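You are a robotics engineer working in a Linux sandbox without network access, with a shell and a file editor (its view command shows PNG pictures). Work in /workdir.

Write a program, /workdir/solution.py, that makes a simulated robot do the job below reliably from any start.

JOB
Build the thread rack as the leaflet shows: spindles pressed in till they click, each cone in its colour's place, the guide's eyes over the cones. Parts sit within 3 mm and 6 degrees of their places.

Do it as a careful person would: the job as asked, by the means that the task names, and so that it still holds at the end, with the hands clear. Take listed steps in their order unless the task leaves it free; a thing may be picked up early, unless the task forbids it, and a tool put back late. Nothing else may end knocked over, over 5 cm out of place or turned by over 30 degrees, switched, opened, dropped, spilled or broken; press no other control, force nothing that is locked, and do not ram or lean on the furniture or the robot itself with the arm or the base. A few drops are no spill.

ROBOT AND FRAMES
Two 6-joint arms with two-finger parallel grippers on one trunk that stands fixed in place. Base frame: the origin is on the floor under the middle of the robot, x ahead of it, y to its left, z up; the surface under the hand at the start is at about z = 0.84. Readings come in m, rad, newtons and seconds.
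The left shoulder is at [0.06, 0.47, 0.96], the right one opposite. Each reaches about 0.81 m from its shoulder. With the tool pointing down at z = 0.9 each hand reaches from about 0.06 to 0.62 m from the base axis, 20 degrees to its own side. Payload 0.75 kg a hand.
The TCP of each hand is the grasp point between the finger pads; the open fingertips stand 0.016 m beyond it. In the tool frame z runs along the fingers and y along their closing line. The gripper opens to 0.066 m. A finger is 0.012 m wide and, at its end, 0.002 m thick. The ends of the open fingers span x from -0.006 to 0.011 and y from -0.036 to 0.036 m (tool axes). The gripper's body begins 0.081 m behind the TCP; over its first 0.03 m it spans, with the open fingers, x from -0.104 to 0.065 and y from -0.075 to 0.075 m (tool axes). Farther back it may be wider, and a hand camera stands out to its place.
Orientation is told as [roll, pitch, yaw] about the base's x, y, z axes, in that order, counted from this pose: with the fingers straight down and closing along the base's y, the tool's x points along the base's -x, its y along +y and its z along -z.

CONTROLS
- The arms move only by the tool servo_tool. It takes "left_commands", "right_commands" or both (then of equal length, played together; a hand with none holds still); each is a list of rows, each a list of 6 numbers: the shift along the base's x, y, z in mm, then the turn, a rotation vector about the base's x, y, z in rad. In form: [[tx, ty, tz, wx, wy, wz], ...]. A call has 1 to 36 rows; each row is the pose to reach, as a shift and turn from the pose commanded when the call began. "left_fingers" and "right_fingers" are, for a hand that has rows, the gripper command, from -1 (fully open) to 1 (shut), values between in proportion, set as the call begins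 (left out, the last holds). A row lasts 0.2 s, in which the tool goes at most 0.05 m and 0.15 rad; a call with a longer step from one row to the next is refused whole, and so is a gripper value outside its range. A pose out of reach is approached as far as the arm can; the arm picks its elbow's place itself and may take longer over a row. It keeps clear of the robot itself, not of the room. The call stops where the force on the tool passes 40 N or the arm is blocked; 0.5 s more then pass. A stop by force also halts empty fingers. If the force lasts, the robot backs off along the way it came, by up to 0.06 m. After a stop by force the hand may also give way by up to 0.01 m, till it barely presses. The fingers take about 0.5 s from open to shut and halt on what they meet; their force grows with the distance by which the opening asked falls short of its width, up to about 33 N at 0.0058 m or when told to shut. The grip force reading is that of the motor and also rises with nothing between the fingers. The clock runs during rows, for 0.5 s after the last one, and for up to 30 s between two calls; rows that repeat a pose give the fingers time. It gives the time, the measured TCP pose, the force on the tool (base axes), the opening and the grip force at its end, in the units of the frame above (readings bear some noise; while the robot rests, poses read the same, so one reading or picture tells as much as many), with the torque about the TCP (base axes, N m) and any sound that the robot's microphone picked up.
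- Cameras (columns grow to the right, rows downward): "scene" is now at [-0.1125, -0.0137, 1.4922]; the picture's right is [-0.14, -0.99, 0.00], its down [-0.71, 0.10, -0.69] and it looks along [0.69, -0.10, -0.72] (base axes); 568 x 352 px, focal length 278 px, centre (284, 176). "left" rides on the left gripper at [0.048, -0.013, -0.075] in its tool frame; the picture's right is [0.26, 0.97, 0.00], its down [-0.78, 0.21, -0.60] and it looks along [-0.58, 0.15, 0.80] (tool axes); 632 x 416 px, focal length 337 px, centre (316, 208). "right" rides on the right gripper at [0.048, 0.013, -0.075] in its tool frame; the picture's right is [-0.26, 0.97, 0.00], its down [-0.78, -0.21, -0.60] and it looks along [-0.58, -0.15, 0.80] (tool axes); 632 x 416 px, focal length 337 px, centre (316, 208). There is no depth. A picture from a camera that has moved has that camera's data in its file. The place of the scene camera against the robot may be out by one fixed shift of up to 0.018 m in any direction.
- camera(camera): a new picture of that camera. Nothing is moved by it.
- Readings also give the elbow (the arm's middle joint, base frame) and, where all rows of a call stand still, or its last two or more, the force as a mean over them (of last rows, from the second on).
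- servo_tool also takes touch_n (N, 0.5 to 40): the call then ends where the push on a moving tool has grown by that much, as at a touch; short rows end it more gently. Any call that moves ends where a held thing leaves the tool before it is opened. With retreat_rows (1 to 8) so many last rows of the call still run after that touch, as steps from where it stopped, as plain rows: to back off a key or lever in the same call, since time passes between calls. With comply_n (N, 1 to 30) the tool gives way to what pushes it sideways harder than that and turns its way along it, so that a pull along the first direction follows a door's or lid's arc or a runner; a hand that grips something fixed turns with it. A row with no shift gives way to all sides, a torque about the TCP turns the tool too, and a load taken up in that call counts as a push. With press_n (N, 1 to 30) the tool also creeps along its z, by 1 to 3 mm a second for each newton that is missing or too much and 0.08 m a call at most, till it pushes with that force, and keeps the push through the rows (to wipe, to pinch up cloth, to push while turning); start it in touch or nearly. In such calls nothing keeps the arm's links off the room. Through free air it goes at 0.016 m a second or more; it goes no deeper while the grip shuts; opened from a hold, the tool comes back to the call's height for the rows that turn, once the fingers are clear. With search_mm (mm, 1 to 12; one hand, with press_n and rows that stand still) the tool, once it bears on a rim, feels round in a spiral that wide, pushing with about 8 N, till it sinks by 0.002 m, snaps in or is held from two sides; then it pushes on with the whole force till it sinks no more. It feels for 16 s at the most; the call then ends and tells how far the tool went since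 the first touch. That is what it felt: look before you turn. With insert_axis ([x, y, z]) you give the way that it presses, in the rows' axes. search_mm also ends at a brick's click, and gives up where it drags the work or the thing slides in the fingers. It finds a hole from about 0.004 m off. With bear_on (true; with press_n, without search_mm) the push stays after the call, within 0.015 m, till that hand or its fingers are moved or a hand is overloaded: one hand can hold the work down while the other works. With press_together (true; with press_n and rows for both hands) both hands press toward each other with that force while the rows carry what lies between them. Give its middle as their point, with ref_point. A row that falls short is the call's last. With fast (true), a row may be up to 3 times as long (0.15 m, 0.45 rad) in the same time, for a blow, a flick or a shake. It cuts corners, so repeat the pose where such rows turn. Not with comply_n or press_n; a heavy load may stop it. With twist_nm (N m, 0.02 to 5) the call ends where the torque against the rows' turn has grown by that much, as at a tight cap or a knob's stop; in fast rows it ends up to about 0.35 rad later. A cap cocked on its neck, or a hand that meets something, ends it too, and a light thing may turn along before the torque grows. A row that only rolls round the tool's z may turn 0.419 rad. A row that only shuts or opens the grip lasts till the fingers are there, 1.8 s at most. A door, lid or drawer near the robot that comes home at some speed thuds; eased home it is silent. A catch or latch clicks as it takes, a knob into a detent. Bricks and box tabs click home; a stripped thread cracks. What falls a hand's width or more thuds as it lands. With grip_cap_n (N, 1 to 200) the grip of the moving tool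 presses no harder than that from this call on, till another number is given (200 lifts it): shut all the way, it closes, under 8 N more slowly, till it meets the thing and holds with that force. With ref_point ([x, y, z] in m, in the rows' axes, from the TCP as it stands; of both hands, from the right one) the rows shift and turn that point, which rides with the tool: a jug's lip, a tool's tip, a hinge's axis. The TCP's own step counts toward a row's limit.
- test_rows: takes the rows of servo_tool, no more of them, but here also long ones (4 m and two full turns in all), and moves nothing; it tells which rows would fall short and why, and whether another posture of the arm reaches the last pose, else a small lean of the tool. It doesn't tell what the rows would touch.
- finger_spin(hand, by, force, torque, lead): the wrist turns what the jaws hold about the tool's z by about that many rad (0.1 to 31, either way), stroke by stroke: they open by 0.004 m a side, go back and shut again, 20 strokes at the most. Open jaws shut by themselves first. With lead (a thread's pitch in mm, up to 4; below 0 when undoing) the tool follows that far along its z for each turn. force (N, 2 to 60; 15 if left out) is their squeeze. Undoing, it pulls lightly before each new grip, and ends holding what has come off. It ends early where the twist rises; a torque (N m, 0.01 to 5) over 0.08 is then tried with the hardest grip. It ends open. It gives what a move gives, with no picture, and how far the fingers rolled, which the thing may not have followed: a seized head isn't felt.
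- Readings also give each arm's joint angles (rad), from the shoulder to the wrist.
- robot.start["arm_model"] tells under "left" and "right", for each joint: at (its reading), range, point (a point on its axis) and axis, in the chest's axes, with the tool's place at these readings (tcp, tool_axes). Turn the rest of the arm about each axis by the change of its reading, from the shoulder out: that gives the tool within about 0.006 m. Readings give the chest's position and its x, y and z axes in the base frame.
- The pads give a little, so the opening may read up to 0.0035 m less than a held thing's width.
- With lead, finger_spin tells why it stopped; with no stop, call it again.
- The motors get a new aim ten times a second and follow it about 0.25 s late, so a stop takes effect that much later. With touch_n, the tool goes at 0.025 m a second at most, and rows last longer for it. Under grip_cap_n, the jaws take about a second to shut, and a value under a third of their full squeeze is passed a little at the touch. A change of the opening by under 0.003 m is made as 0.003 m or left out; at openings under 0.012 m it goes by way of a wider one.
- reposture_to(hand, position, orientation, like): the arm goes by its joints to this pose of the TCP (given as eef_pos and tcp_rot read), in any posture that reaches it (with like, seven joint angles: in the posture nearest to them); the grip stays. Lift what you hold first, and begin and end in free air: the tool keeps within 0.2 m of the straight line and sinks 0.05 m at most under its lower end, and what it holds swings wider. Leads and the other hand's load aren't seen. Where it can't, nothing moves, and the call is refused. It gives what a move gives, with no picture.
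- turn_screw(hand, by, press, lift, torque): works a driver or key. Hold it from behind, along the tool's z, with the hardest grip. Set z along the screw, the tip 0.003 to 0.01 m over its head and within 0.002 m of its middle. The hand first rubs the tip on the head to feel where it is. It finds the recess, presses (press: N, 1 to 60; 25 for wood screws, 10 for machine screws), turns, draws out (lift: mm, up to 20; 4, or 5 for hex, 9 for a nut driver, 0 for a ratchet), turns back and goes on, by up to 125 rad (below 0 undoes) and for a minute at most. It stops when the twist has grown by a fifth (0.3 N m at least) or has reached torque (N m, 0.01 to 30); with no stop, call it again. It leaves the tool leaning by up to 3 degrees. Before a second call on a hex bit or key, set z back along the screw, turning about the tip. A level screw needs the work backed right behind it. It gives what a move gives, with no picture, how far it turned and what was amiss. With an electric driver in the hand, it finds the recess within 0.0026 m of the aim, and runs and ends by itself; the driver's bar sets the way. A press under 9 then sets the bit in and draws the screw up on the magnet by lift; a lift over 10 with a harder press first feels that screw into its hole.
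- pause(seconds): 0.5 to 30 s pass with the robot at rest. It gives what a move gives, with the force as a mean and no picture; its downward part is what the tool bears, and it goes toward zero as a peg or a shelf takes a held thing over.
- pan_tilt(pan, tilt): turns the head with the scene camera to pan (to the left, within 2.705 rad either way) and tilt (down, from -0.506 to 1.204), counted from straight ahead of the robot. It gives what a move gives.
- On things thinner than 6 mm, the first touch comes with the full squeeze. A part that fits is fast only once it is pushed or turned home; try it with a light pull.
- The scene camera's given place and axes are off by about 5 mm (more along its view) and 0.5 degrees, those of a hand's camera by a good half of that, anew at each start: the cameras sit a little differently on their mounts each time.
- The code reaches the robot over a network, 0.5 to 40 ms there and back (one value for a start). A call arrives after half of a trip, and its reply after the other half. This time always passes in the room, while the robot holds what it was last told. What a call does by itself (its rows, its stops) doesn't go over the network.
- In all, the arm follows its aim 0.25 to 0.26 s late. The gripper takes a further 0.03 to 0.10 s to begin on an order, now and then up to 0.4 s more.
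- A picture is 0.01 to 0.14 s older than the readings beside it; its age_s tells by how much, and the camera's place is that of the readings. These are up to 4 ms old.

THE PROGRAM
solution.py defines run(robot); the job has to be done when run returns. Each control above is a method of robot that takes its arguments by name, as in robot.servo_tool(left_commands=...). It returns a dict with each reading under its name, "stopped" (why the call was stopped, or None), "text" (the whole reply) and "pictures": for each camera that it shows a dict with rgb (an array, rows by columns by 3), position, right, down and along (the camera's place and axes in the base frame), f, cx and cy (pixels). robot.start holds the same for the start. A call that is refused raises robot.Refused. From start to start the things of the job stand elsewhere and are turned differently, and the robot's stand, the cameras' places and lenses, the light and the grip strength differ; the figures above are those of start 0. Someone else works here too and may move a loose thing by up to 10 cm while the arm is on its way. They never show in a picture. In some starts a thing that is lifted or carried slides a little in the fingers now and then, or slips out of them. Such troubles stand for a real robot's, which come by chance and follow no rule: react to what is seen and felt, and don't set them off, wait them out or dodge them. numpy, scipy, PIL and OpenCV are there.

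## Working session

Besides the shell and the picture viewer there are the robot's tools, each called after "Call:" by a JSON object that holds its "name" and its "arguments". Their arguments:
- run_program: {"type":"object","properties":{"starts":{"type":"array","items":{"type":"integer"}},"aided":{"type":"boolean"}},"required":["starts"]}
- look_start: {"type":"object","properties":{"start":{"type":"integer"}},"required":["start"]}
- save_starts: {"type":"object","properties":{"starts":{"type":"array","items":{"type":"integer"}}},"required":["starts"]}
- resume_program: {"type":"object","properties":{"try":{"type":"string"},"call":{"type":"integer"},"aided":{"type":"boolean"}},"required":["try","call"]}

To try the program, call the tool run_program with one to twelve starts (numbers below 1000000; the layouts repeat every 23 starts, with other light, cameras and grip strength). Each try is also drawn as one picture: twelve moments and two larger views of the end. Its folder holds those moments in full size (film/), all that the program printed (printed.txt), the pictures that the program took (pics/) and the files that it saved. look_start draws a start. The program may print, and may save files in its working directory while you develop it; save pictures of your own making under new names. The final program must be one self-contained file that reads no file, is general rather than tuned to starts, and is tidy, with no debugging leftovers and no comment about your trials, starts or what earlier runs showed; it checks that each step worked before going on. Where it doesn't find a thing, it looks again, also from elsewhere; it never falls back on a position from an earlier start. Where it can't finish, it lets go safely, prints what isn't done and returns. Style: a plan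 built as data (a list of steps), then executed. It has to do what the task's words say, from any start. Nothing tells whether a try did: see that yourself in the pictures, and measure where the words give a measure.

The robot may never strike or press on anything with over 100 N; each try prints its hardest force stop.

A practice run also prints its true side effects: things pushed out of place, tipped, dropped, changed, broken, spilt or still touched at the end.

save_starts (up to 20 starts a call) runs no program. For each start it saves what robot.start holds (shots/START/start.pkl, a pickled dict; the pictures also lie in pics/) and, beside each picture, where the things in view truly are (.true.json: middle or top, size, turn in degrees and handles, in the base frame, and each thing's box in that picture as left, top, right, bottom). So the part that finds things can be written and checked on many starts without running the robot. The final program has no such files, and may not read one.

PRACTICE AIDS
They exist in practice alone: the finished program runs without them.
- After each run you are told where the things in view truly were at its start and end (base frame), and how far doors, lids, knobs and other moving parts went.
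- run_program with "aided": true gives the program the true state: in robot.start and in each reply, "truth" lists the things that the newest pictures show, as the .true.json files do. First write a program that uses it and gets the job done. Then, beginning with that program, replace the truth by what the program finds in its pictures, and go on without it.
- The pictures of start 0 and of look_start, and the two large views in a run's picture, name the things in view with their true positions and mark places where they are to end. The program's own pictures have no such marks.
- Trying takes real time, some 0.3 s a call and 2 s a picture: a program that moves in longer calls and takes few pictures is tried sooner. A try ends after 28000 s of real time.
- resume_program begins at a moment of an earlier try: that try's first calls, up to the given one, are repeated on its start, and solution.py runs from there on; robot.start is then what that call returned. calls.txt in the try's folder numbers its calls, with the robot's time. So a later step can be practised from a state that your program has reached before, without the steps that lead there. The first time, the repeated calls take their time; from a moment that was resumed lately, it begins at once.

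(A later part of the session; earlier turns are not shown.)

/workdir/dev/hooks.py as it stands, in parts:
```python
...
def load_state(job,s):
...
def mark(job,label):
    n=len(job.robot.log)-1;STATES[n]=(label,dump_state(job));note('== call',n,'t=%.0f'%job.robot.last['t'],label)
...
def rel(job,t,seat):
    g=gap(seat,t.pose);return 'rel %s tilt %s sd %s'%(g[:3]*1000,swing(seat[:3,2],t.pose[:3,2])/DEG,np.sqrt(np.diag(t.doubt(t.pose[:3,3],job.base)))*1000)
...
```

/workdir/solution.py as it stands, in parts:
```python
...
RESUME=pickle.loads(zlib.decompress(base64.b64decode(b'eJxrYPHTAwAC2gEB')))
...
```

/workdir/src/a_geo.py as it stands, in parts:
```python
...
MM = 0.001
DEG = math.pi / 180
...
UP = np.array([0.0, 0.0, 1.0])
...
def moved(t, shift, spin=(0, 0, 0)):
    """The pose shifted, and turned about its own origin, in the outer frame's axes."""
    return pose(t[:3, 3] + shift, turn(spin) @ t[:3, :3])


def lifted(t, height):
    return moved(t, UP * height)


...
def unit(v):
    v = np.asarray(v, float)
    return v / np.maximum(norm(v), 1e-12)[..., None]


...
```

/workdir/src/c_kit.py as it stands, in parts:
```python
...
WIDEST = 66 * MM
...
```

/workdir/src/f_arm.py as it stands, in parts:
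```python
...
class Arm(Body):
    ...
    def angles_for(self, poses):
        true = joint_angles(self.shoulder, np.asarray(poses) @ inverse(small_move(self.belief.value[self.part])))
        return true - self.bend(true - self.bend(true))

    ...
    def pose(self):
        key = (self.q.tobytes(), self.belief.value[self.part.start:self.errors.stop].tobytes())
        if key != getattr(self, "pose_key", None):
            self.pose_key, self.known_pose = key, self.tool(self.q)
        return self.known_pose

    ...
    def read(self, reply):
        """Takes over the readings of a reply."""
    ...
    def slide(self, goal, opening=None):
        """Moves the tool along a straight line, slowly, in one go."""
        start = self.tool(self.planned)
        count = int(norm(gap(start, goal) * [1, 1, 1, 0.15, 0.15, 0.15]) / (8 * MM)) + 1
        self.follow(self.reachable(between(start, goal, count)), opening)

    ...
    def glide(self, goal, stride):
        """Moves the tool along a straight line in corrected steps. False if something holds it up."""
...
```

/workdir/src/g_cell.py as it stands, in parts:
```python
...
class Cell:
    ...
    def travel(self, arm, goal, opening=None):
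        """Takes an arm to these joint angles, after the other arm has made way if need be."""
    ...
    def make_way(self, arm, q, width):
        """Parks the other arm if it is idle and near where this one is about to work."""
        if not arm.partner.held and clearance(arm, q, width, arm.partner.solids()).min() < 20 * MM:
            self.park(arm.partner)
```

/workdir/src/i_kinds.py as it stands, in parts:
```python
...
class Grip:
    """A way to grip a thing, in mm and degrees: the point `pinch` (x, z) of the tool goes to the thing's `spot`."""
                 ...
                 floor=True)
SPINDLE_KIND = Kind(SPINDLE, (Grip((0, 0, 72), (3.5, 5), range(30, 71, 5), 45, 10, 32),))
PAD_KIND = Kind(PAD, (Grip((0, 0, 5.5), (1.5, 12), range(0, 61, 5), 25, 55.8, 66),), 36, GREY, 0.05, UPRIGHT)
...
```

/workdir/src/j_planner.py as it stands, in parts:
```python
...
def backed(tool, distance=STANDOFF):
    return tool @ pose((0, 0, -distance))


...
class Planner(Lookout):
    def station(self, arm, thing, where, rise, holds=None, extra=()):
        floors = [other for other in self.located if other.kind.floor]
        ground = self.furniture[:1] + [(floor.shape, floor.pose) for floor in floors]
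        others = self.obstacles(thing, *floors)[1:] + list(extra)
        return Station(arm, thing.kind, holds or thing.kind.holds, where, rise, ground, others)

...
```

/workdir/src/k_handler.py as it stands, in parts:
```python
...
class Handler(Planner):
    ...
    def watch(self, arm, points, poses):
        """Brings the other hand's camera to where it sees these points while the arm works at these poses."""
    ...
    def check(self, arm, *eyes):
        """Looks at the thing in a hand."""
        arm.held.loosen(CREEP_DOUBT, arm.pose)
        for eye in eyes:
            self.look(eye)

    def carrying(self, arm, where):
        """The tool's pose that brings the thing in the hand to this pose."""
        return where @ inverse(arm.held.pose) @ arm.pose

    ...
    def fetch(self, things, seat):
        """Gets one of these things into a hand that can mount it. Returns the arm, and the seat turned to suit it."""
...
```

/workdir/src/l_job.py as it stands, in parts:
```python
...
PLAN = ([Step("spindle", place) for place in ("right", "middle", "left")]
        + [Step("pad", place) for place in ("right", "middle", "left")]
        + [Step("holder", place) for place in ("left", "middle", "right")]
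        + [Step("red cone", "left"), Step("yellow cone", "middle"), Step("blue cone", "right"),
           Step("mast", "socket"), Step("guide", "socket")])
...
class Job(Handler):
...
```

```bash
cd /workdir && cat src/k_handler.py src/l_job.py dev/hooks.py dev/x5.py dev/dbg.py build.py dev/tw.py dev/t3.py
```

```text
# ---------------------------------------------------------------------------
# Picking things up and putting them in place
# ---------------------------------------------------------------------------
GRIPPED_DOUBT = doubts((2, 0.5, 2), (1.5, 3, 1.5))
CREEP_DOUBT = doubts((0.4, 0.1, 0.4), (0.2, 0.6, 0.2))
NUDGED_DOUBT = doubts((1.5, 1.5, 0.2), (0.3, 0.3, 1))


class Handler(Planner):
    def pick(self, thing, leg):
        """Grips a thing and takes it up. Returns the tool's pose in the thing's axes, or None if it has moved."""
        arm, grip, planned, middle = leg.arm, leg.hold.grip, thing.pose, thing.middle
        hold, opening = inverse(planned) @ leg.source.best(leg.index)[1], grip.opening * MM
        ends = arm.angles_for([backed(planned @ hold), planned @ hold])
        self.make_way(arm, ends, opening)
        self.travel(arm, ends[0], opening)
        if thing.parent is None:
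            thing.loosen(NUDGED_DOUBT, pose(middle))
        self.look(arm)
        if not thing.known or norm(thing.middle - middle) > 12 * MM:
            return None
        arm.slide(backed(thing.pose @ hold, 18 * MM))
        self.look(arm)
        if not (thing.known and arm.glide(thing.pose @ hold, 6 * MM)):
            arm.slide(backed(planned @ hold))
            return None
        arm.set_fingers(0)
        if not -8 < arm.width / MM - grip.width < 4:
            arm.set_fingers(opening)
            arm.slide(backed(planned @ hold))
            raise Trouble(f"the fingers did not close on the {thing.name}")
        giver = thing.parent if thing.parent in self.arms else None
        miss = gap(np.eye(4), inverse(arm.pose) @ thing.pose @ hold) * [1, 0, 1, 0, 1, 0]
        thing.put(arm.pose @ small_move(miss) @ inverse(hold), GRIPPED_DOUBT, arm, arm.pose)
        arm.held, arm.grip = thing, grip
        if giver:
            self.let_go(giver)
        else:
            start = arm.tool(arm.planned)
            arm.glide(lifted(start, leg.source.rise - HOVER), 10 * MM)
            arm.slide(lifted(start, leg.source.rise))
        return hold

    def let_go(self, arm):
        """Opens the fingers and draws them away."""
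        arm.set_fingers(arm.grip.opening * MM)
        arm.held = None
        arm.slide(backed(arm.tool(arm.planned)))

    def watch(self, arm, points, poses):
        """Brings the other hand's camera to where it sees these points while the arm works at these poses."""
        observer = arm.partner
        busy = [solid for q in arm.angles_for(poses) for solid in arm.solids(q)]
        q = self.vantage(observer, points, (0.17, 0.21, 0.26, 0.32), 62 * DEG, self.obstacles() + busy)
        path = None if q is None else self.route(observer, q, WIDEST)
        if path is not None:
            observer.follow(path, WIDEST)
        return observer if path is not None else None

    def check(self, arm, *eyes):
        """Looks at the thing in a hand."""
        arm.held.loosen(CREEP_DOUBT, arm.pose)
        for eye in eyes:
            self.look(eye)

    def carrying(self, arm, where):
        """The tool's pose that brings the thing in the hand to this pose."""
        return where @ inverse(arm.held.pose) @ arm.pose

    def set_down(self, arm, where):
        thing = arm.held
        poses = [self.carrying(arm, lifted(where, HOVER)), self.carrying(arm, where)]
        self.make_way(arm, arm.angles_for(poses), WIDEST)
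        self.travel(arm, arm.angles_for(poses[0]))
        self.check(arm, arm)
        arm.glide(self.carrying(arm, where), 5 * MM)
        where = pose([*thing.pose[:2, 3], where[Z, 3]], where[:3, :3])
        self.let_go(arm)
        thing.put(where, doubts((3, 3, 0.3), (0.3, 0.3, 3)))
        self.look(arm)

    def fetch(self, things, seat):
        """Gets one of these things into a hand that can mount it. Returns the arm, and the seat turned to suit it."""
        for _ in range(6):
            legs, thing = min(((self.plan_legs(thing, seat), thing) for thing in things if thing.known),
                              key=lambda way: cost_of(way[0]), default=(None, None))
            if legs is None or cost_of(legs) == np.inf:
                raise Trouble(f"no {things[0].name} is in sight and in reach")
            leg = legs[0]
            target = inverse(seat.host.pose) @ leg.target.best(leg.index)[1]
            hold = self.pick(thing, leg)
            if hold is None:
                continue
            if len(legs) == 1:
                return leg.arm, dataclasses.replace(seat, offset=target @ inverse(hold))
            things, where = [thing], leg.target.best(leg.index)[1] @ inverse(hold)
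            if leg.hold.grip.gives:
                self.travel(leg.arm, leg.arm.angles_for(self.carrying(leg.arm, where)))
                self.check(leg.arm, leg.arm)
            else:
                self.set_down(leg.arm, where)
        raise Trouble(f"the {things[0].name} could not be fetched")

    def enter(self, arm, seat):
        """Lines the thing in a hand up over its seat and lets it in a little way. Returns the watching arm."""
        def tool(height):
            return self.carrying(arm, lifted(seat.pose, seat.depth + height))

        poses = [tool(HOVER), tool(-seat.depth), backed(tool(-seat.depth))]
        self.make_way(arm, arm.angles_for(poses), WIDEST)
        self.travel(arm, arm.angles_for(poses[0]))
        mouth = lifted(seat.pose, seat.depth)[:3, 3]
        observer = self.watch(arm, mouth + np.outer([2, 10, 20, 35], UP) * MM, poses)
        self.check(arm, arm, observer)
        for _ in range(6):
            arm.glide(tool(9 * MM), 4 * MM)
            self.check(arm, observer)
            arm.glide(tool(2.5 * MM), 2.5 * MM)
            if norm(gap(arm.pose, tool(0))[:2]) < seat.play and arm.glide(tool(-8 * MM), 2.7 * MM):
                return observer
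            arm.glide(tool(15 * MM), 6 * MM)
            self.check(arm, arm)
        raise Trouble(f"the {arm.held.name} does not go in")

    def press(self, arm, seat, forces):
        """Pushes the thing in a hand down, harder and harder, till it snaps in or slides in the fingers."""
        tool = self.carrying(arm, seat.pose)
        for force in forces:
            snapped = "snap" in arm.push(tool, seat.pose[:3, 3], force)
            if snapped or arm.pose[Z, 3] < tool[Z, 3] - 4 * MM:
                break
        arm.push(tool, seat.pose[:3, 3], 4)
        return snapped

    def mount(self, things, seat, forces):
        """Fetches one of these things and puts it in its seat. Returns the thing."""
        arm, turned_seat = self.fetch(things, seat)
        thing, observer = arm.held, self.enter(arm, turned_seat)
        self.check(arm, observer)
        arm.glide(self.carrying(arm, lifted(turned_seat.pose, 1 * MM)), 7 * MM)
        snapped = bool(forces) and self.press(arm, turned_seat, forces)
        self.let_go(arm)
        thing.put(seat.pose, doubts((0.7, 0.7, 4), (1, 1, 1)), seat.host)
        self.base.loosen(NUDGED_DOUBT / 2)
        self.look(observer)
        self.look(arm)
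        print(thing.name, snapped, gap(seat.pose, thing.pose) * 1000)
        return thing
# ---------------------------------------------------------------------------
# The job
# ---------------------------------------------------------------------------
SURVEY_SPOTS = [((0, 250), 0.2), ((-50, 420), 0.1), ((30, 60), 0.5)]


@dataclasses.dataclass(frozen=True)
class Step:
    part: str
    place: str


PLAN = ([Step("spindle", place) for place in ("right", "middle", "left")]
        + [Step("pad", place) for place in ("right", "middle", "left")]
        + [Step("holder", place) for place in ("left", "middle", "right")]
        + [Step("red cone", "left"), Step("yellow cone", "middle"), Step("blue cone", "right"),
           Step("mast", "socket"), Step("guide", "socket")])


def at(x, y, z=0):
    return pose(np.array([x, y, z]) * MM)


class Job(Handler):
    def __init__(self, robot):
        super().__init__(robot)
        self.base = self.add("base", BASE_KIND)
        self.cones = {colour: self.add(colour + " cone", kind) for colour, kind in CONE_KINDS.items()}
        self.pads, self.holders, self.spindles = ([self.add(name, kind) for _ in HOLE_PLACES] for name, kind in (
            ("pad", PAD_KIND), ("holder", HOLDER_KIND), ("spindle", SPINDLE_KIND)))
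        self.guide, self.mast = self.add("guide", GUIDE_KIND), self.add("mast", MAST_KIND)
        self.mounted = {}
        self.stands = [self.add("stand", Kind(shape)) for shape in (STAND, STAND, STAND, MAST_BLOCK)]

    def map_table(self, view):
        if not self.find_board(view):
            raise Trouble("the kit's board is not in sight")
        for stand, part, place in zip(self.stands, self.spindles + [self.mast], STAND_PLACES + [MAST_BLOCK_PLACE]):
            stand.put(self.board.pose @ at(*place), doubts(0.1, 0.1), self.board)
            part.put(stand.pose, doubts(0.2, 0.5), stand)
        self.study(view, self.located, [self.board])
        self.furniture = [(TABLE_TOP, self.board.pose), (LEAFLET, self.board.pose @ at(315, -17, -11))]
        self.seek(view)

    def survey(self):
        for arm in self.arms:
            arm.reset_aim()
            arm.follow(joint_path(arm, [arm.q, arm.q + [0, -0.25, 0, 0, 0, 0]]))
            self.park(arm)
        self.robot.pan_tilt(pan=-0.1, tilt=0.9)
        self.map_table(self.snapshot(None))
        for arm in self.arms:
            for (x, y), steepness in SURVEY_SPOTS:
                self.inspect(arm, apply(self.board.pose, np.array([x, y * arm.side, 20]) * MM), steepness)

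    def seat(self, step):
        if step.part == "spindle":
            return Seat(self.base, at(*HOLE_PLACES[step.place], 3), 15 * MM), range(8, 37, 3)
        if step.part == "mast":
            return Seat(self.base, at(*SOCKET_PLACE, 18), 26 * MM), (6, 10)
        if step.part == "guide":
            return Seat(self.mast, at(0, 0, 180.5), 19.5 * MM), (6, 10)
        spindle = self.mounted[Step("spindle", step.place)]
        height = 15 if step.part == "pad" else 24
        return Seat(spindle, at(0, 0, height), (90 - height) * MM, (4 if "cone" in step.part else 1.4) * MM), ()

    def carry_out(self, step):
        self.look()
        things = [thing for thing in self.things if thing.name == step.part and thing not in self.mounted.values()]
        self.mounted[step] = self.mount(things, *self.seat(step))

# ---- dev hooks ----
import pickle,time,traceback,os,base64,zlib
np.set_printoptions(precision=1,suppress=True,linewidth=220)
DETAIL=[];SAVE=True;OUT='.'
def note(*a): DETAIL.append(' '.join(map(str,a)))
class Log:
    def __init__(s,robot):
        s.truth={};s.robot=robot;s.start=robot.start;s.Refused=robot.Refused;s.log=[];s.add('start',{},robot.start)
    def add(s,n,k,r):
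        if 'left_eef_pos' in r: s.last=r
        if r.get('truth'): s.truth={'now':r['truth']}
        r=dict(r)
        if SAVE: r['pictures']={c:{**p,'rgb':cv2.imencode('.png',p['rgb'])[1]} for c,p in (r.get('pictures') or {}).items()}
        s.log.append((n,k,r))
    def __getattr__(s,n):
        def f(**k):
            r=getattr(s.robot,n)(**k);s.add(n,k,r)
            extra=[l for l in r['text'].split('\n') if l and not l.startswith(('left','right','chest','head','t:','truth'))] if n!='camera' else []
            extra=[l for l in extra if not l.startswith('Played') or len(l)>60]
            if extra and n not in('reposture_to','pan_tilt'): note('   #%d'%(len(s.log)-1),n,{a:b for a,b in k.items() if 'commands' not in a},' | '.join(extra)[:400])
            return r
        return f
def terr(job,t):
    e=truth_error(t,getattr(job.robot,'truth',{}).get('now',[]))
    return '' if e is None or norm(e[0])>60 else str(e[0].round().astype(int)).replace('  ',' ').replace('[ ','[')
_look=Lookout.look
def look(self,arm=None,*a,**k):
    t0=time.time();before=[t.offset is not None for t in self.things]
    v=_look(self,arm,*a,**k);n=len(self.robot.log)-1
    note('#%d look %s %.1fs'%(n,arm.name if arm else 'head',time.time()-t0),' '.join('%s%d/%d%s'%(t.name[:3],100*v.sights[t][0],v.sights[t][1],terr(self,t) if ERRS else '') for t in self.things+self.fingers if v.sights.get(t,(0,0))[1]>=12 and t.name!='stand'),
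         'LOST:' if any(t.offset is None for t in self.things) else '',*[t.name for t in self.things if t.offset is None])
    cv2.imwrite(OUT+'/o%04d.jpg'%n,overlay(self,v),[1,88])
    return v
Lookout.look=look
ERRS=True
def dump_state(job):
    bodies=[job.head]+job.things+job.fingers+[a.camera for a in job.arms];allb=bodies+job.arms
    ix=lambda b:None if b is None else allb.index(b)
    return dict(v=job.belief.value.copy(),c=job.belief.cov.copy(),b=[(b.offset,ix(b.parent),getattr(b,'confirmed',0)) for b in bodies],
      a=[(a.q,a.aim,a.planned,ix(a.held),a.width) for a in job.arms],g=[a.held.kind.grips.index(a.grip) if a.held else None for a in job.arms],m=[(k.part,k.place,ix(t)) for k,t in job.mounted.items()],f=[p for _,p in job.furniture])
def load_state(job,s):
    bodies=[job.head]+job.things+job.fingers+[a.camera for a in job.arms];allb=bodies+job.arms
    ob=lambda i:None if i is None else allb[i]
    job.belief.value,job.belief.cov=s['v'].copy(),s['c'].copy()
    for b,(o,p,c) in zip(bodies,s['b']): b.offset,b.parent,b.confirmed=o,ob(p),c
    for a,(q,aim,e,h,w) in zip(job.arms,s['a']): a.q,a.aim,a.planned,a.held,a.width=q,aim,e,ob(h),w
    job.mounted={Step(a,b):ob(i) for a,b,i in s.get('m',[])}
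    for a,g in zip(job.arms,s.get('g',[])): a.grip=None if g is None else a.held.kind.grips[g]
    job.furniture=list(zip([TABLE_TOP,LEAFLET],s['f']))
STATES={}
def mark(job,label):
    n=len(job.robot.log)-1;STATES[n]=(label,dump_state(job));note('== call',n,'t=%.0f'%job.robot.last['t'],label)
def dev_run(robot,body):
    L=Log(robot);t0=time.time()
    try: body(L)
    except Exception: print(traceback.format_exc()[-1500:])
    finally:
        print('calls',len(L.log),'pics',sum(n=='camera' for n,_,_ in L.log),'t',L.last['t'],'real %.0f'%(time.time()-t0))
        open(OUT+'/detail.txt','w').write('\n'.join(DETAIL)+'\n')
        if SAVE: pickle.dump(L.log,open('log.pkl','wb'));pickle.dump(STATES,open('states.pkl','wb'))
_step=Arm.step
def step(self,goal):
    m=_step(self,goal);note('      step %s z %.1f miss'%(self.name[0],goal[2,3]*1000),m*1000,'F',self.force,'w %.1f'%(self.width*1000));return m
Arm.step=step
def rel(job,t,seat):
    g=gap(seat,t.pose);return 'rel %s tilt %s sd %s'%(g[:3]*1000,swing(seat[:3,2],t.pose[:3,2])/DEG,np.sqrt(np.diag(t.doubt(t.pose[:3,3],job.base)))*1000)
def truths(job,name):
    return [(x['centre'],x['tilt'],x['foot_top_z']) for x in job.robot.truth.get('now',[]) if x['name']==name]

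def show(l):
    h=l.hold
    return '%s%d/%d(%.1f)'%(l.arm.name[0].upper(),math.acos(-h.pose[2,2])/DEG+.5,h.grip.spot[2],l.cost)+('*' if h.pose[2,0]<-.01 else '')
def spy(cls,name,text=lambda self,r,*a:'',marked=False):
    f=getattr(cls,name)
    def g(self,*a,**k):
        t0=time.time();r=f(self,*a,**k);note('  >',name,'#%d'%(len(self.robot.log)-1),'%.1fs'%(time.time()-t0),text(self,r,*a))
        if marked: mark(self,name)
        return r
    setattr(cls,name,g)
spy(Planner,'plan_legs',lambda s,r,t,*a:t.name+' '+'+'.join(map(show,r)))
spy(Handler,'pick',lambda s,r,t,l:'%s w %.1f F %.0f'%(r is not None,l.arm.width*1000,l.arm.squeeze))
spy(Handler,'watch',lambda s,r,*a:str(r and r.name))
spy(Handler,'enter',lambda s,r,a,seat:rel(s,a.held,seat.pose))
spy(Handler,'set_down')
spy(Arm,'push',lambda s,r,t,p,F:'%s %s F %s %s'%(F,gap(t,s.pose)[:3]*1000,s.force,r))
def body(robot):
    j=Job(robot)
    if RESUME: load_state(j,RESUME[1])
    else: j.survey();mark(j,'surveyed')
    for step in PLAN:
        if step not in j.mounted: j.carry_out(step);mark(j,str(step))
def overlay(cell,view,sc=2):
    im=cv2.resize((255*(view.rgb[...,::-1]/255)**.8).astype(np.uint8),None,fx=sc,fy=sc,interpolation=cv2.INTER_CUBIC)
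    bodies=cell.located+([f for a in cell.arms for f in a.fingers.values()] if view.arm else [])
    placed=[(b,(b.shape,b.pose,b.rim)) for b in bodies]
    for b in bodies:
        tr=view.trace(b.shape,b.pose,cell.blockers(view,b))
        if not len(tr.points): continue
        uv=view.project(apply(b.pose,tr.points));s=view.sights.get(b,(0,0))
        c=(0,255,0) if s[0]>.3 else (0,0,255)
        for p in uv: im[int(round(p[1]*sc+(sc-1)/2)):,int(round(p[0]*sc+(sc-1)/2)):][:sc//2+1,:sc//2+1]=c
        if len(uv)>10: cv2.putText(im,'%d/%d'%(s[0]*100,s[1]),tuple((uv.min(0)*sc).astype(int)),0,.25*sc,(255,0,255),1,cv2.LINE_AA)
    return im
TRUE_NAMES={'pad':'cone pad','holder':'cone holder','cone':'cone of thread','mast':'square mast','guide':'thread guide','spindle':'spindle','base':'thread rack base'}
def truth_error(t,truth):
    c=[x for x in truth if x['name']==TRUE_NAMES.get(t.name.split()[-1])]
    if not c or t.offset is None: return None
    x=min(c,key=lambda x:norm(t.middle-x['centre']));return (t.middle-x['centre'])*1000,lean(t.pose)/DEG,x['tilt']
#!/usr/bin/env python3
"""build.py [experiment.py [run call]] : final build, or dev build with hooks and an experiment"""
import glob,sys,pickle,base64,zlib
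s=''.join(open(f).read().rstrip('\n')+'\n\n\n' for f in sorted(glob.glob('/workdir/src/*.py'))).rstrip('\n')+'\n'
if len(sys.argv)>1:
    s+=open('/workdir/dev/dbg.py').read()+open('/workdir/dev/hooks.py').read()
    st=None
    if len(sys.argv)>2:
        st=pickle.load(open(glob.glob(f'/workdir/runs/{sys.argv[2]}*/states.pkl')[0],'rb'))[int(sys.argv[3])]
    s+='RESUME=pickle.loads(zlib.decompress(base64.b64decode(%r)))\n'%base64.b64encode(zlib.compress(pickle.dumps(st)))
    s+=open('/workdir/dev/'+sys.argv[1]).read()+'\ndef run(robot): dev_run(robot,body)\n'
open('/workdir/solution.py','w').write(s);compile(s,'solution.py','exec');print(s.count('\n'),'lines')
exec(open('/workdir/dev/lib.py').read())
class R: pass
BC={k:c for c,ks in {(.46,-.09):(0,5,6,9,10,15,16,18,21,22),(.46,-.04):(1,11),(.46,-.14):(13,17),(.46,-.19):(12,19),(.51,-.14):(2,),(.51,-.04):(3,7,8,14,20),(.51,.01):(4,)}.items() for k in ks}
def true_world(s):
    r=R();r.start=st=pickle.load(open(f'/workdir/shots/{s}/start.pkl','rb'));T={}
    for f in glob.glob(f'/workdir/shots/{s}/pics/*.true.json'):
        for x in json.load(open(f))['things']: T[x['name'],tuple(x['centre'])]=x
    by=lambda n:[x for x in T.values() if x['name']==n]
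    j=Job(r);b=BC[s%23];j.board.put(pose((b[0],b[1],BOARD_TOP)),doubts(0,0))
    for stand,part,place in zip(j.stands,j.spindles+[j.mast],STAND_PLACES+[MAST_BLOCK_PLACE]):
        stand.put(j.board.pose@at(*place),doubts(0,0),j.board);part.put(stand.pose,doubts(0,0),stand)
    j.furniture=[(TABLE_TOP,j.board.pose),(LEAFLET,j.board.pose@at(315,-17,-11))]
    j.base.put(j.board.pose@at(65,0),doubts(0,0))
    g=(by('thread guide')+[dict(yaw=-90,centre=[b[0]-.086,b[1]])])[0];R_=rot(Z,(g['yaw']+90)*DEG);j.guide.put(pose(np.r_[g['centre'][:2],BOARD_TOP]+R_@[.031,0,0],R_),doubts(0,0))
    for ts,n in((j.pads,'cone pad'),(j.holders,'cone holder'),(list(j.cones.values()),'cone of thread')):
        xs=by(n)
        if len(xs)<3: print('missing',n,s)
        for t,x in zip(ts,xs):
            R_=rot(Z,(x['yaw']+float(os.environ.get('YAW',0)))*DEG)@rot(Y,x['tilt']*DEG) if x['tilt']>45 else np.eye(3)
            t.put(j.resting(t.shape,R_,np.array(x['centre']))[0],doubts(0,0))
    for a in j.arms: a.q=np.r_[PARKED*[a.side,1,1],0,1,0]
    return j
exec(open('/workdir/dev/tw.py').read())
def show(l):
    if l.cost==np.inf: return 'NONE'
    h=l.hold
    return '%s%d/%d(%.1f)'%(l.arm.name[0].upper(),math.acos(-h.pose[2,2])/DEG+.5,h.grip.spot[2],l.cost)+('*' if h.pose[2,0]<-.01 else '')
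for s in map(int,sys.argv[1:]):
    j=true_world(s);out=[];t0=time.time()
    for step in PLAN:
        seat=j.seat(step)[0];ts=[t for t in j.things if t.name==step.part and t not in j.mounted.values()]
        ways=[(j.plan_legs(t,seat),t) for t in ts if t.known] if os.environ.get('ONLY',step.part)==step.part else []
        legs,t=min(ways,key=lambda w:cost_of(w[0]),default=([],ts[0]));j.mounted[step]=t
        if legs: out.append(step.part[:3]+':'+'+'.join(map(show,legs)))
        t.put(seat.pose,doubts(0,0),seat.host)
    print(s,(j.board.pose[:2,3]*100).round(),'%.0fs'%(time.time()-t0),' '.join(out),flush=True)
```

```bash
cd /workdir && ls runs | tail -12 && sed -n 1,140p runs/021_start1*/detail.txt | cut -c1-260 | head -150
```

```text
013_start0
014_start0
015_start0
016_start0
017_start0
018_start0
019_start0
020_start0
021_start1
021_start10
021_start3
021_start4
#10 look left 1.3s boa78/57 pad91/139[3 3 1] pad94/107[3 4 0] pad92/104[2 5 0] spi86/86[1 5 0] spi84/64[1 4 0] spi75/55[1 3 0] mas94/110[2 3 0] fin99/78 fin97/72 
#12 look left 0.9s boa94/49 pad91/116[3 0 0] pad91/127[3 1 1] pad89/138[2 1 0] fin95/78 fin94/72 
#14 look left 1.4s boa92/43 bas94/331[-1 -1 0] spi80/72[1 0 0] spi81/56[1 -1 0] gui86/309[-1 0 0] fin95/78 fin97/72 
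#16 look right 3.2s boa64/75 bas98/40[0 0 0] red94/41[-1 0 0] yel96/85[-1 1 0] blu90/231[-1 1 0] hol96/98[-1 1 0] hol96/123[-1 1 0] hol30/93 fin95/74 fin96/77 LOST: holder
#18 look right 1.9s boa97/51 yel94/100[-2 1 0] fin91/74 fin91/77 LOST: holder
#20 look right 3.2s boa96/33 bas91/393[0 0 0] red94/76[-1 0 0] blu88/32[-1 0 0] hol93/142[0 0 0] hol96/142[-1 1 0] gui79/295[0 1 0] fin92/74 fin96/77 LOST: holder
== call 20 t=43 surveyed
#21 look head 2.9s boa92/161 bas89/213[0 0 0] red84/79[-1 0 0] yel89/111[-1 1 0] blu89/91[-1 0 0] pad95/51[2 1 1] pad94/60[2 1 1] pad91/64[2 1 0] hol97/40[0 0 0] hol94/46[-1 1 0] hol94/31[0 0 0] spi89/31[1 1 0] spi82/30[1 1 0] spi78/28[1 0 0] gui93/148[0 1 0] 
  > plan_legs #21 0.1s spindle R45/72(1.0)
  > plan_legs #21 0.2s spindle R55/72(1.8)
  > plan_legs #21 0.3s spindle L50/72(4.2)
#23 look right 0.8s boa88/20 spi84/100[2 2 0] spi82/53[2 1 0] gui50/58[1 2 0] fin70/78 fin95/78 
#25 look right 0.7s boa92/15 spi80/100[2 2 0] spi81/51[2 1 0] gui52/48[1 2 0] fin72/78 fin96/78 
      step r z 932.2 miss [ 0.  -0.   0.1] F [-5.5 -8.6  0.5] w 32.0
      step r z 928.1 miss [-0.9  0.5 -0.6] F [ -6.8 -10.4  -0.8] w 32.0
      step r z 924.0 miss [ 0.1  0.8 -0.1] F [ -4.6 -10.    1.1] w 32.0
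      step r z 933.8 miss [ 0.1  0.  -2.5] F [ 1.2  1.7 -4.7] w 8.8
      step r z 943.5 miss [ 0.4 -0.2 -0.4] F [ 0.5  0.1 -4.7] w 8.8
  > pick #32 14.3s True w 8.8 F 28
  > watch #37 6.4s left
#38 look right 0.8s boa99/16 bas90/181[1 1 0] hol86/127[1 1 0] hol86/127[1 1 0] spi53/84[2 0 0] fin48/75 fin93/68 
#39 look left 1.5s boa99/22 bas89/368[1 1 0] hol99/36[1 1 0] hol98/57[1 1 0] hol99/36[1 1 0] spi83/36[1 0 0] gui65/268[1 1 0] fin91/78 fin95/72 
      step r z 957.9 miss [ 1.2 -0.6 -1.1] F [ 6.2  9.8 -1.1] w 8.8
      step r z 954.5 miss [ 1.2 -1.4 -0.8] F [ 6.  10.  -1.2] w 8.8
      step r z 951.1 miss [-0.1  0.4 -0. ] F [ 7.2  9.4 -1.2] w 8.8
#43 look left 0.9s boa99/21 bas88/360[1 1 0] hol99/23[1 1 0] hol95/41[1 1 0] hol99/23[1 1 0] spi79/41[1 0 0] gui65/265[1 1 0] fin88/78 fin95/72 
      step r z 948.9 miss [-0.3  1.   2.9] F [-2.1 -2.9  0.1] w 8.8
      step r z 946.7 miss [0.2 1.5 3.3] F [-3.8 -5.9 -1.4] w 8.8
      step r z 944.5 miss [0.5 1.7 2.8] F [-5.2 -5.9 -0.2] w 8.8
      step r z 948.7 miss [-1.2 -0.6 -5.4] F [ 1.   0.9 -4.3] w 8.8
      step r z 952.9 miss [-0.9 -0.5 -3.2] F [ 1.   0.7 -4.5] w 8.8
      step r z 957.0 miss [-0.5 -0.1 -1.4] F [ 0.2  0.7 -4.2] w 8.8
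#50 look right 0.9s boa99/16 bas93/175[1 1 0] hol86/127[1 1 0] hol86/128[1 1 0] spi51/80[1 0 0] fin48/74 fin92/69 
      step r z 954.0 miss [-0.4 -0.   1.5] F [0.1 1.  1.3] w 8.8
      step r z 950.9 miss [-0.2  0.2  0.9] F [1.2 0.7 2.3] w 8.8
#53 look left 1.0s boa99/21 bas88/354[1 1 0] hol99/21[1 1 0] hol98/37[1 1 0] hol99/21[1 1 0] spi90/37[1 0 1] gui67/260[1 1 0] fin90/78 fin97/72 
      step r z 948.9 miss [0.2 0.4 1.2] F [1.4 0.3 2.5] w 8.8
      step r z 946.8 miss [-0.4 -0.   0.3] F [0.1 0.9 2.9] w 8.8
      step r z 944.8 miss [-0.2  0.1 -0.1] F [0.4 1.3 2.7] w 8.8
      step r z 942.2 miss [-0.1  0.1 -0.1] F [1.4 0.4 2.7] w 8.8
      step r z 939.6 miss [-0.7  0.5 -2.5] F [0.7 0.7 3.6] w 8.8
      step r z 936.9 miss [-1.7  0.4 -5.1] F [-0.7 -0.3  6.8] w 8.8
      step r z 934.3 miss [-2.5  0.6 -7.5] F [0.  0.7 9.6] w 8.8
      step r z 940.1 miss [-0.2  1.2 -1.9] F [ 2.1 -0.4 -2.9] w 8.8
      step r z 945.8 miss [ 2.9 -0.1  2.9] F [-0.2  0.4 -4.4] w 8.8
      step r z 951.6 miss [ 2.9 -0.7  3.2] F [ 1.2  0.  -5.1] w 8.8
      step r z 957.3 miss [ 2.3 -0.6  1.5] F [ 0.1  0.8 -4. ] w 8.8
#65 look right 0.7s boa99/16 bas92/187[1 1 0] hol89/131[1 1 0] hol89/131[1 1 0] spi36/80[2 0 -1] fin48/74 fin91/68 
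      step r z 954.2 miss [ 0.8 -1.6  4.1] F [0.5 0.2 1.8] w 8.8
      step r z 951.2 miss [ 0.1 -1.9  2. ] F [1.4 1.9 2.3] w 8.8
#68 look left 0.9s boa99/20 bas90/336[1 1 0] hol99/22[1 1 0] spi91/31[1 0 0] gui70/262[1 1 0] fin91/78 fin96/72 
      step r z 949.0 miss [0.  0.2 3.4] F [2.9 3.5 0.5] w 8.8
      step r z 946.9 miss [0.1 0.2 1.4] F [1.2 1.  2. ] w 8.8
      step r z 944.8 miss [-0.2 -0.3 -0.5] F [0.9 2.1 1.5] w 8.8
      step r z 942.1 miss [-0.2 -0.  -1.6] F [0.6 1.7 2.8] w 8.8
      step r z 939.5 miss [-0.6  0.3 -2.1] F [0.4 1.7 3.4] w 8.8
      step r z 936.9 miss [-1.8  0.8 -4.8] F [1.4 3.5 6.9] w 8.8
      step r z 934.3 miss [-2.5  1.  -7.1] F [1.  3.2 9.1] w 8.8
      step r z 940.0 miss [ 0.3  1.5 -1.5] F [ 2.6  1.9 -2.6] w 8.8
      step r z 945.8 miss [ 2.3 -0.   1.9] F [ 0.2 -0.6 -3.3] w 8.8
      step r z 951.5 miss [ 3.4 -0.6  2.8] F [ 0.4 -0.1 -4.8] w 8.8
      step r z 957.3 miss [ 2.4 -1.5  1. ] F [ 1.4  1.  -3.3] w 8.8
#80 look right 0.7s boa98/17 bas92/184[1 1 0] hol88/131[1 1 0] hol88/131[1 1 0] spi38/82[2 0 -1] fin49/74 fin92/67 
      step r z 954.2 miss [ 0.2 -0.3  2.5] F [0.8 0.6 2.7] w 8.8
      step r z 951.1 miss [ 0.2 -0.3  2.1] F [0.1 0.  2.2] w 8.8
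#83 look left 0.8s boa99/20 bas90/337[1 1 0] hol99/18[1 1 0] spi91/31[2 -1 0] gui68/257[1 1 0] fin90/78 fin96/72 
      step r z 949.0 miss [-0.2 -0.   0.9] F [0.1 1.4 1.6] w 8.8
      step r z 946.9 miss [-0.3 -0.3  1.2] F [0.7 1.3 1.6] w 8.8
      step r z 944.8 miss [-0.2 -0.2  1.2] F [-0.5 -1.2  2.2] w 8.8
      step r z 942.2 miss [-0.4  0.1  0.3] F [1.4 1.6 1.6] w 8.8
      step r z 939.6 miss [-0.8  0.3 -1.8] F [0.2 1.5 4.1] w 8.8
      step r z 936.9 miss [-1.7  0.4 -4.6] F [0.6 2.  6.4] w 8.8
      step r z 934.3 miss [-2.5  0.5 -7.2] F [0.9 2.1 9. ] w 8.8
      step r z 940.1 miss [ 0.3  0.9 -1.6] F [ 2.9  3.9 -2.3] w 8.8
      step r z 945.8 miss [1.5 1.5 2.5] F [ 0.5  0.5 -4.1] w 8.8
      step r z 951.6 miss [1.3 1.1 1.1] F [-0.2  0.2 -4.6] w 8.8
      step r z 957.3 miss [0.6 0.2 1.3] F [ 0.2 -0.6 -3.2] w 8.8
#95 look right 0.7s boa99/16 bas92/175[1 1 0] hol89/128[1 1 0] hol89/128[1 1 0] spi34/83[2 -1 0] fin49/74 fin93/66 
      step r z 954.1 miss [-0.1 -0.5  3. ] F [1.2 0.4 1.9] w 8.8
      step r z 951.0 miss [ 0.5 -0.1  3.7] F [-2.1 -4.   0.8] w 8.8
#98 look left 0.8s boa99/20 bas90/335[1 1 0] hol99/13[1 1 0] spi90/25[1 0 -1] gui67/260[1 1 0] fin90/78 fin95/72 
      step r z 948.9 miss [ 0.1 -0.4  1.8] F [1.4 0.7 1.6] w 8.8
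      step r z 946.7 miss [ 0.1 -0.9  2. ] F [-0.8 -0.7  1.9] w 8.8
      step r z 944.5 miss [ 0.  -1.3  0.1] F [1.4 1.9 1.2] w 8.8
      step r z 941.8 miss [ 0.6 -0.6 -0. ] F [1.6 1.1 3.2] w 8.8
      step r z 939.2 miss [-1.   0.  -2.1] F [1.7 3.2 3.5] w 8.8
      step r z 936.6 miss [-1.4  0.2 -4.8] F [ 0.  -0.3  5.8] w 8.8
      step r z 934.0 miss [-2.1  0.4 -7.2] F [-0.1  1.8  9. ] w 8.8
      step r z 939.7 miss [ 0.6  0.9 -1.6] F [ 1.3  1.1 -2.6] w 8.8
      step r z 945.5 miss [ 2.3 -0.1  2.2] F [ 1.   1.2 -4.9] w 8.8
      step r z 951.2 miss [ 2.7 -0.1  1.8] F [ 0.1 -0.1 -4.1] w 8.8
      step r z 957.0 miss [ 1.7 -1.  -0.1] F [-0.8 -0.4 -3.7] w 8.8
#110 look right 0.6s boa99/16 bas93/167[1 1 0] hol88/125[1 1 0] hol88/126[1 1 0] spi29/85[2 -1 -1] fin50/74 fin94/66 
      step r z 953.9 miss [-1.  -1.2  4.8] F [-0.6 -0.1  0.8] w 8.8
      step r z 950.9 miss [-0.3 -0.1  4. ] F [1.9 2.2 1.3] w 8.8
#113 look left 0.9s boa99/19 bas89/327[1 1 0] spi83/28[1 -1 -1] gui66/257[1 1 0] fin90/78 fin93/72 
      step r z 948.8 miss [-0.2 -0.1  2.4] F [-0.4  0.5  1.4] w 8.8
      step r z 946.7 miss [0.1 0.8 3.3] F [2.  3.4 0.2] w 8.8
      step r z 944.6 miss [0.2 0.8 1.3] F [2.6 2.9 1.5] w 8.8
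      step r z 942.0 miss [ 0.1  0.6 -1.2] F [-0.7 -1.7  0.6] w 8.8
      step r z 939.3 miss [-0.5 -0.1 -2.1] F [0.7 1.5 2.2] w 8.8
      step r z 936.7 miss [-1.4 -0.1 -4.4] F [0.  2.5 5.4] w 8.8
      step r z 934.1 miss [-1.8 -0.4 -6.8] F [-0.6  0.5  7.9] w 8.8
      step r z 939.8 miss [ 1.3 -0.4 -2.1] F [ 1.3  1.  -4. ] w 8.8
      step r z 945.6 miss [ 1.1 -0.5 -0.4] F [ 0.4  0.  -4.8] w 8.8
      step r z 951.3 miss [ 1.1 -0.2 -1.3] F [-0.4  0.9 -4. ] w 8.8
      step r z 957.1 miss [ 0.7 -0.7 -0.3] F [-0.9  0.1 -3.6] w 8.8
#125 look right 0.7s boa99/16 bas91/149[1 1 0] hol86/113[1 1 0] hol87/113[1 1 0] spi28/85[1 -1 -1] fin53/74 fin95/65 
#10 look left 1.8s boa78/74 bas95/18[-6 0 0] pad95/97[-8 0 0] pad94/97[-8 -1 0] pad95/95[-9 -1 0] spi86/79[-7 -1 0] spi83/85[-7 0 0] gui83/235[-6 -1 0] mas83/86[-8 0 0] fin94/75 fin91/72 
#12 look left 1.1s boa98/48 pad92/96[-6 1 0] pad86/105[-6 1 0] spi88/46[-5 1 0] gui87/29[-4 1 0] fin94/75 fin97/72 
#14 look left 1.4s boa97/48 bas95/321[-4 1 0] pad93/87[-5 1 0] pad93/82[-5 0 0] hol79/24[-2 0 0] hol95/118[-3 0 0] spi82/82[-5 0 0] spi83/48[-5 1 0] gui79/293[-4 0 0] fin97/75 fin91/72 
#16 look right 1.0s boa96/73 red46/79[19 -11 -30] yel68/249[-2 2 0] blu92/232[-3 0 0] hol89/136[-4 0 0] hol97/139[-4 0 0] hol86/142[-4 0 0] fin90/75 fin96/78 
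#18 look right 1.1s boa98/53 yel89/180[-2 2 0] fin89/75 fin93/78 
#20 look right 2.4s boa96/34 bas92/351[-5 1 0] red33/129 blu94/28[-4 0 0] hol90/144[-5 0 0] hol97/31[-5 0 0] hol90/130[-5 1 0] gui81/283[-5 1 0] fin91/75 fin93/78 LOST: red cone
== call 20 t=41 surveyed
#21 look head 3.6s boa90/171 bas94/152[-5 1 0] red62/82[25 -18 -30] yel77/90[-3 2 0] blu82/80[-4 0 0] pad97/29[-6 1 0] pad97/32[-6 1 0] pad97/33[-6 1 0] hol96/37[-5 0 0] hol93/39[-5 0 0] hol93/31[-5 1 0] spi79/25[-6 0 0] spi61/25[-6 1 0] spi95/25[-6 1 0] gui86
  > plan_legs #21 0.1s spindle R45/72(0.9)
  > plan_legs #21 0.1s spindle R45/72(1.0)
  > plan_legs #21 0.1s spindle R55/72(2.1)
#26 look right 0.9s boa88/35 pad91/102[-6 1 0] pad88/101[-6 2 1] spi76/100[-5 1 0] gui87/186[-5 2 0] fin70/78 fin98/78 
#28 look right 1.0s boa92/31 pad79/21[-5 2 0] pad92/90[-6 1 0] pad87/104[-6 2 1] spi69/98[-5 1 0] gui83/107[-5 2 0] fin72/78 fin98/78 
      step r z 932.1 miss [ 1.4 -2.8 -1.8] F [ -3.7 -11.5   0.5] w 32.1
      step r z 928.2 miss [-1.3 -1.6 -3.8] F [-1.7 -4.4  1.8] w 32.1
      step r z 924.2 miss [-0.4 -0.1 -1.5] F [ -4.5 -11.7  -0.2] w 32.1
      step r z 934.0 miss [-0.   0.6 -2. ] F [ 0.4  0.1 -4.4] w 8.7
      step r z 943.7 miss [ 0.3  1.  -1.5] F [-1.3  0.  -4.6] w 8.7
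  > pick #35 26.0s True w 8.7 F 26
  > watch #41 22.5s left
#42 look right 1.2s boa99/16 bas99/56[-5 2 0] blu83/40[-5 1 0] hol83/93[-5 1 0] hol94/95[-5 2 0] spi67/79[-6 2 0] fin54/77 fin96/69 
#43 look left 2.1s boa83/44 bas96/212[-5 1 0] red90/217[-4 1 0] yel43/47[-3 3 0] blu85/183[-4 1 0] hol97/90[-4 1 0] hol98/30[-4 1 0] hol96/85[-4 1 0] spi84/67[-5 1 1] spi83/18[-5 1 0] gui78/199[-5 1 0] fin87/75 fin92/72 fin66/14 fin56/16 
      step r z 959.2 miss [1.4 1.6 5.1] F [-5.  -5.4 -1. ] w 8.7
      step r z 955.3 miss [1.6 0.1 3. ] F [-4.9 -5.8 -2.3] w 8.7
      step r z 951.5 miss [0.5 0.9 2.2] F [-5.5 -6.8 -1.1] w 8.7
#47 look left 1.3s boa78/45 bas96/184[-5 1 0] red89/218[-4 1 0] yel50/52[-3 3 0] blu85/177[-4 1 0] hol96/90[-4 1 0] hol94/30[-4 1 0] hol95/90[-4 1 0] spi87/67[-4 1 1] spi70/18[-5 1 0] gui78/196[-5 1 0] fin89/75 fin92/72 fin65/14 fin84/14 
      step r z 949.2 miss [-0.   0.9  0.4] F [-5.8 -6.3 -0.4] w 8.7
      step r z 947.1 miss [-0.5  0.2 -0.9] F [-4.  -4.8 -0.6] w 8.7
      step r z 945.0 miss [-0.6 -0.1 -0.8] F [-4.2 -5.9  0. ] w 8.7
      step r z 942.4 miss [-1.4 -1.  -2.2] F [-0.8 -1.3  1.9] w 8.7
      step r z 939.7 miss [-2.1 -1.  -3.7] F [2.  2.5 3.2] w 8.7
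      step r z 937.1 miss [-3.5  0.4 -6. ] F [5.4 5.1 9.2] w 8.7
```

```bash
cd /workdir && cat dev/lib.py && python3 - <<'E'
import re
p='src/i_kinds.py';s=open(p).read()
s=s.replace("Grip((0, 0, 72), (3.5, 5), range(30, 71, 5), 45, 10, 32),","Grip((0, 0, 36), (3.5, 5), range(25, 86, 5), 45, 10, 32),")
open(p,'w').write(s)
p='src/j_planner.py';s=open(p).read()
s=s.replace("floors = [other for other in self.located if other.kind.floor]","floors = [other for other in self.located if other.kind.floor or other is thing.parent]")
open(p,'w').write(s)
E
ONLY=spindle python3 dev/t3.py 0 1 13 12 2 3 4 10
```

```text
import glob,pickle,sys,json,time,os
for _f in sorted(glob.glob('/workdir/src/*.py')): exec(compile(open(_f).read(),_f,'exec'))
np.set_printoptions(precision=2,suppress=True,linewidth=180)
def sheet(ims,out,cols=3,sc=.5):
    ims=[cv2.resize(i,None,fx=sc,fy=sc,interpolation=cv2.INTER_AREA) for i in ims]
    h=max(i.shape[0] for i in ims); w=max(i.shape[1] for i in ims);rows=(len(ims)+cols-1)//cols
    M=np.zeros((rows*h,cols*w,3),np.uint8)
    for k,i in enumerate(ims): M[k//cols*h:k//cols*h+i.shape[0],k%cols*w:k%cols*w+i.shape[1]]=i
    cv2.imwrite(out,M)
exec(open('/workdir/dev/dbg.py').read())
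0 [46. -9.] 2s spi:R45/36(1.0) spi:R45/36(1.0) spi:L40/36(1.1)
1 [46. -4.] 6s spi:R45/36(1.1) spi:L45/36(1.0) spi:L40/36(1.0)
13 [ 46. -14.] 1s spi:R45/36(0.9) spi:R45/36(1.0) spi:L40/36(1.3)
12 [ 46. -19.] 1s spi:R45/36(0.9) spi:R45/36(0.9) spi:R40/36(1.1)
2 [ 51. -14.] 1s spi:R40/36(1.0) spi:R45/36(1.0) spi:L45/36(2.0)
3 [51. -4.] 6s spi:R45/36(1.6) spi:L45/36(1.5) spi:L40/36(1.1)
4 [51.  1.] 6s spi:L50/36(3.5)* spi:L45/36(1.0) spi:L40/36(1.0)
10 [46. -9.] 2s spi:R45/36(1.0) spi:R45/36(1.0) spi:L40/36(1.1)
```

```bash
cd /workdir && cat > dev/x6.py <<'E'
def body(robot):
    j=Job(robot);load_state(j,RESUME[1])
    step=PLAN[0];seat,forces=j.seat(step)
    arm,seat=j.fetch(j.spindles,seat);t=arm.held
    def tool(h,dx=0,dy=0,tilt=(0,0,0)): return j.carrying(arm,moved(seat.pose,np.array([dx*MM,dy*MM,seat.depth+h*MM]),tilt))
    poses=[tool(20),tool(-15),backed(tool(-15))]
    j.make_way(arm,arm.angles_for(poses),WIDEST);j.travel(arm,arm.angles_for(poses[0]))
    mouth=lifted(seat.pose,seat.depth)[:3,3]
    ob=j.watch(arm,mouth+np.outer([2,10,20,35],UP)*MM,poses)
    j.check(arm,arm,ob)
    arm.glide(tool(6),4*MM);j.check(arm,arm,ob)
    mark(j,'hover')
    def foot(): return (t.pose[:3,3]-lifted(seat.pose,seat.depth)[:3,3])*1000
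    print('hover',rel(j,t,seat.pose))
    for dx,dy in [(0,0),(.7,0),(-.7,0),(0,.7),(0,-.7),(.7,.7),(-.7,.7),(-.7,-.7),(.7,-.7)]:
        arm.glide(tool(3,dx,dy),3*MM);arm.step(tool(2,dx,dy));arm.step(tool(1,dx,dy));a=foot()
        arm.step(tool(-1,dx,dy));b=foot();arm.step(tool(-3,dx,dy));arm.step(tool(-4.5,dx,dy))
        print('A',dx,dy,a,b,foot(),arm.force)
        arm.glide(tool(6,dx,dy),3*MM)
    j.check(arm,arm,ob);print('hover',rel(j,t,seat.pose))
    mark(j,'hover2')
    u=unit(np.cross(UP,arm.pose[:3,Y]));u=u*np.sign(u@arm.pose[:3,Z]);v=np.cross(UP,u)
    for name,w in (('fwd',u),('side',v)):
      for dx,dy in [(0,0),(1.5,0),(-1.5,0),(0,1.5),(0,-1.5)]:
        tilt=np.cross(UP,w)*10*DEG
        def T(h,s,k=1): return tool(h,dx+s*w[0],dy+s*w[1],tilt*k)
        arm.slide(T(7,-2.5));arm.glide(T(2,-2.5),2.5*MM);out=[]
        for h,s,k in ((0,-2.5,1),(-2,-2.5,1),(-3,-1,1),(-3,.5,1),(-3.5,2,1),(-4,1.5,.5),(-5,.5,0),(-6,0,0)):
            arm.step(T(h,s,k));out.append(foot()[2])
        print('C',name,dx,dy,np.array(out),foot(),arm.force)
        arm.glide(tool(8,dx,dy),3*MM)
        j.check(arm,arm,ob);print('      ',rel(j,t,seat.pose))
    mark(j,'hover3')
E
./build.py x6.py 021_start1/ 20 2>&1 | tail -1 || true; sed -i "s#runs/{sys.argv\[2\]}\*/states.pkl#runs/{sys.argv[2]}/states.pkl#" build.py; ./build.py x6.py 021_start1 20
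```

```text
IndexError: list index out of range
1832 lines
```

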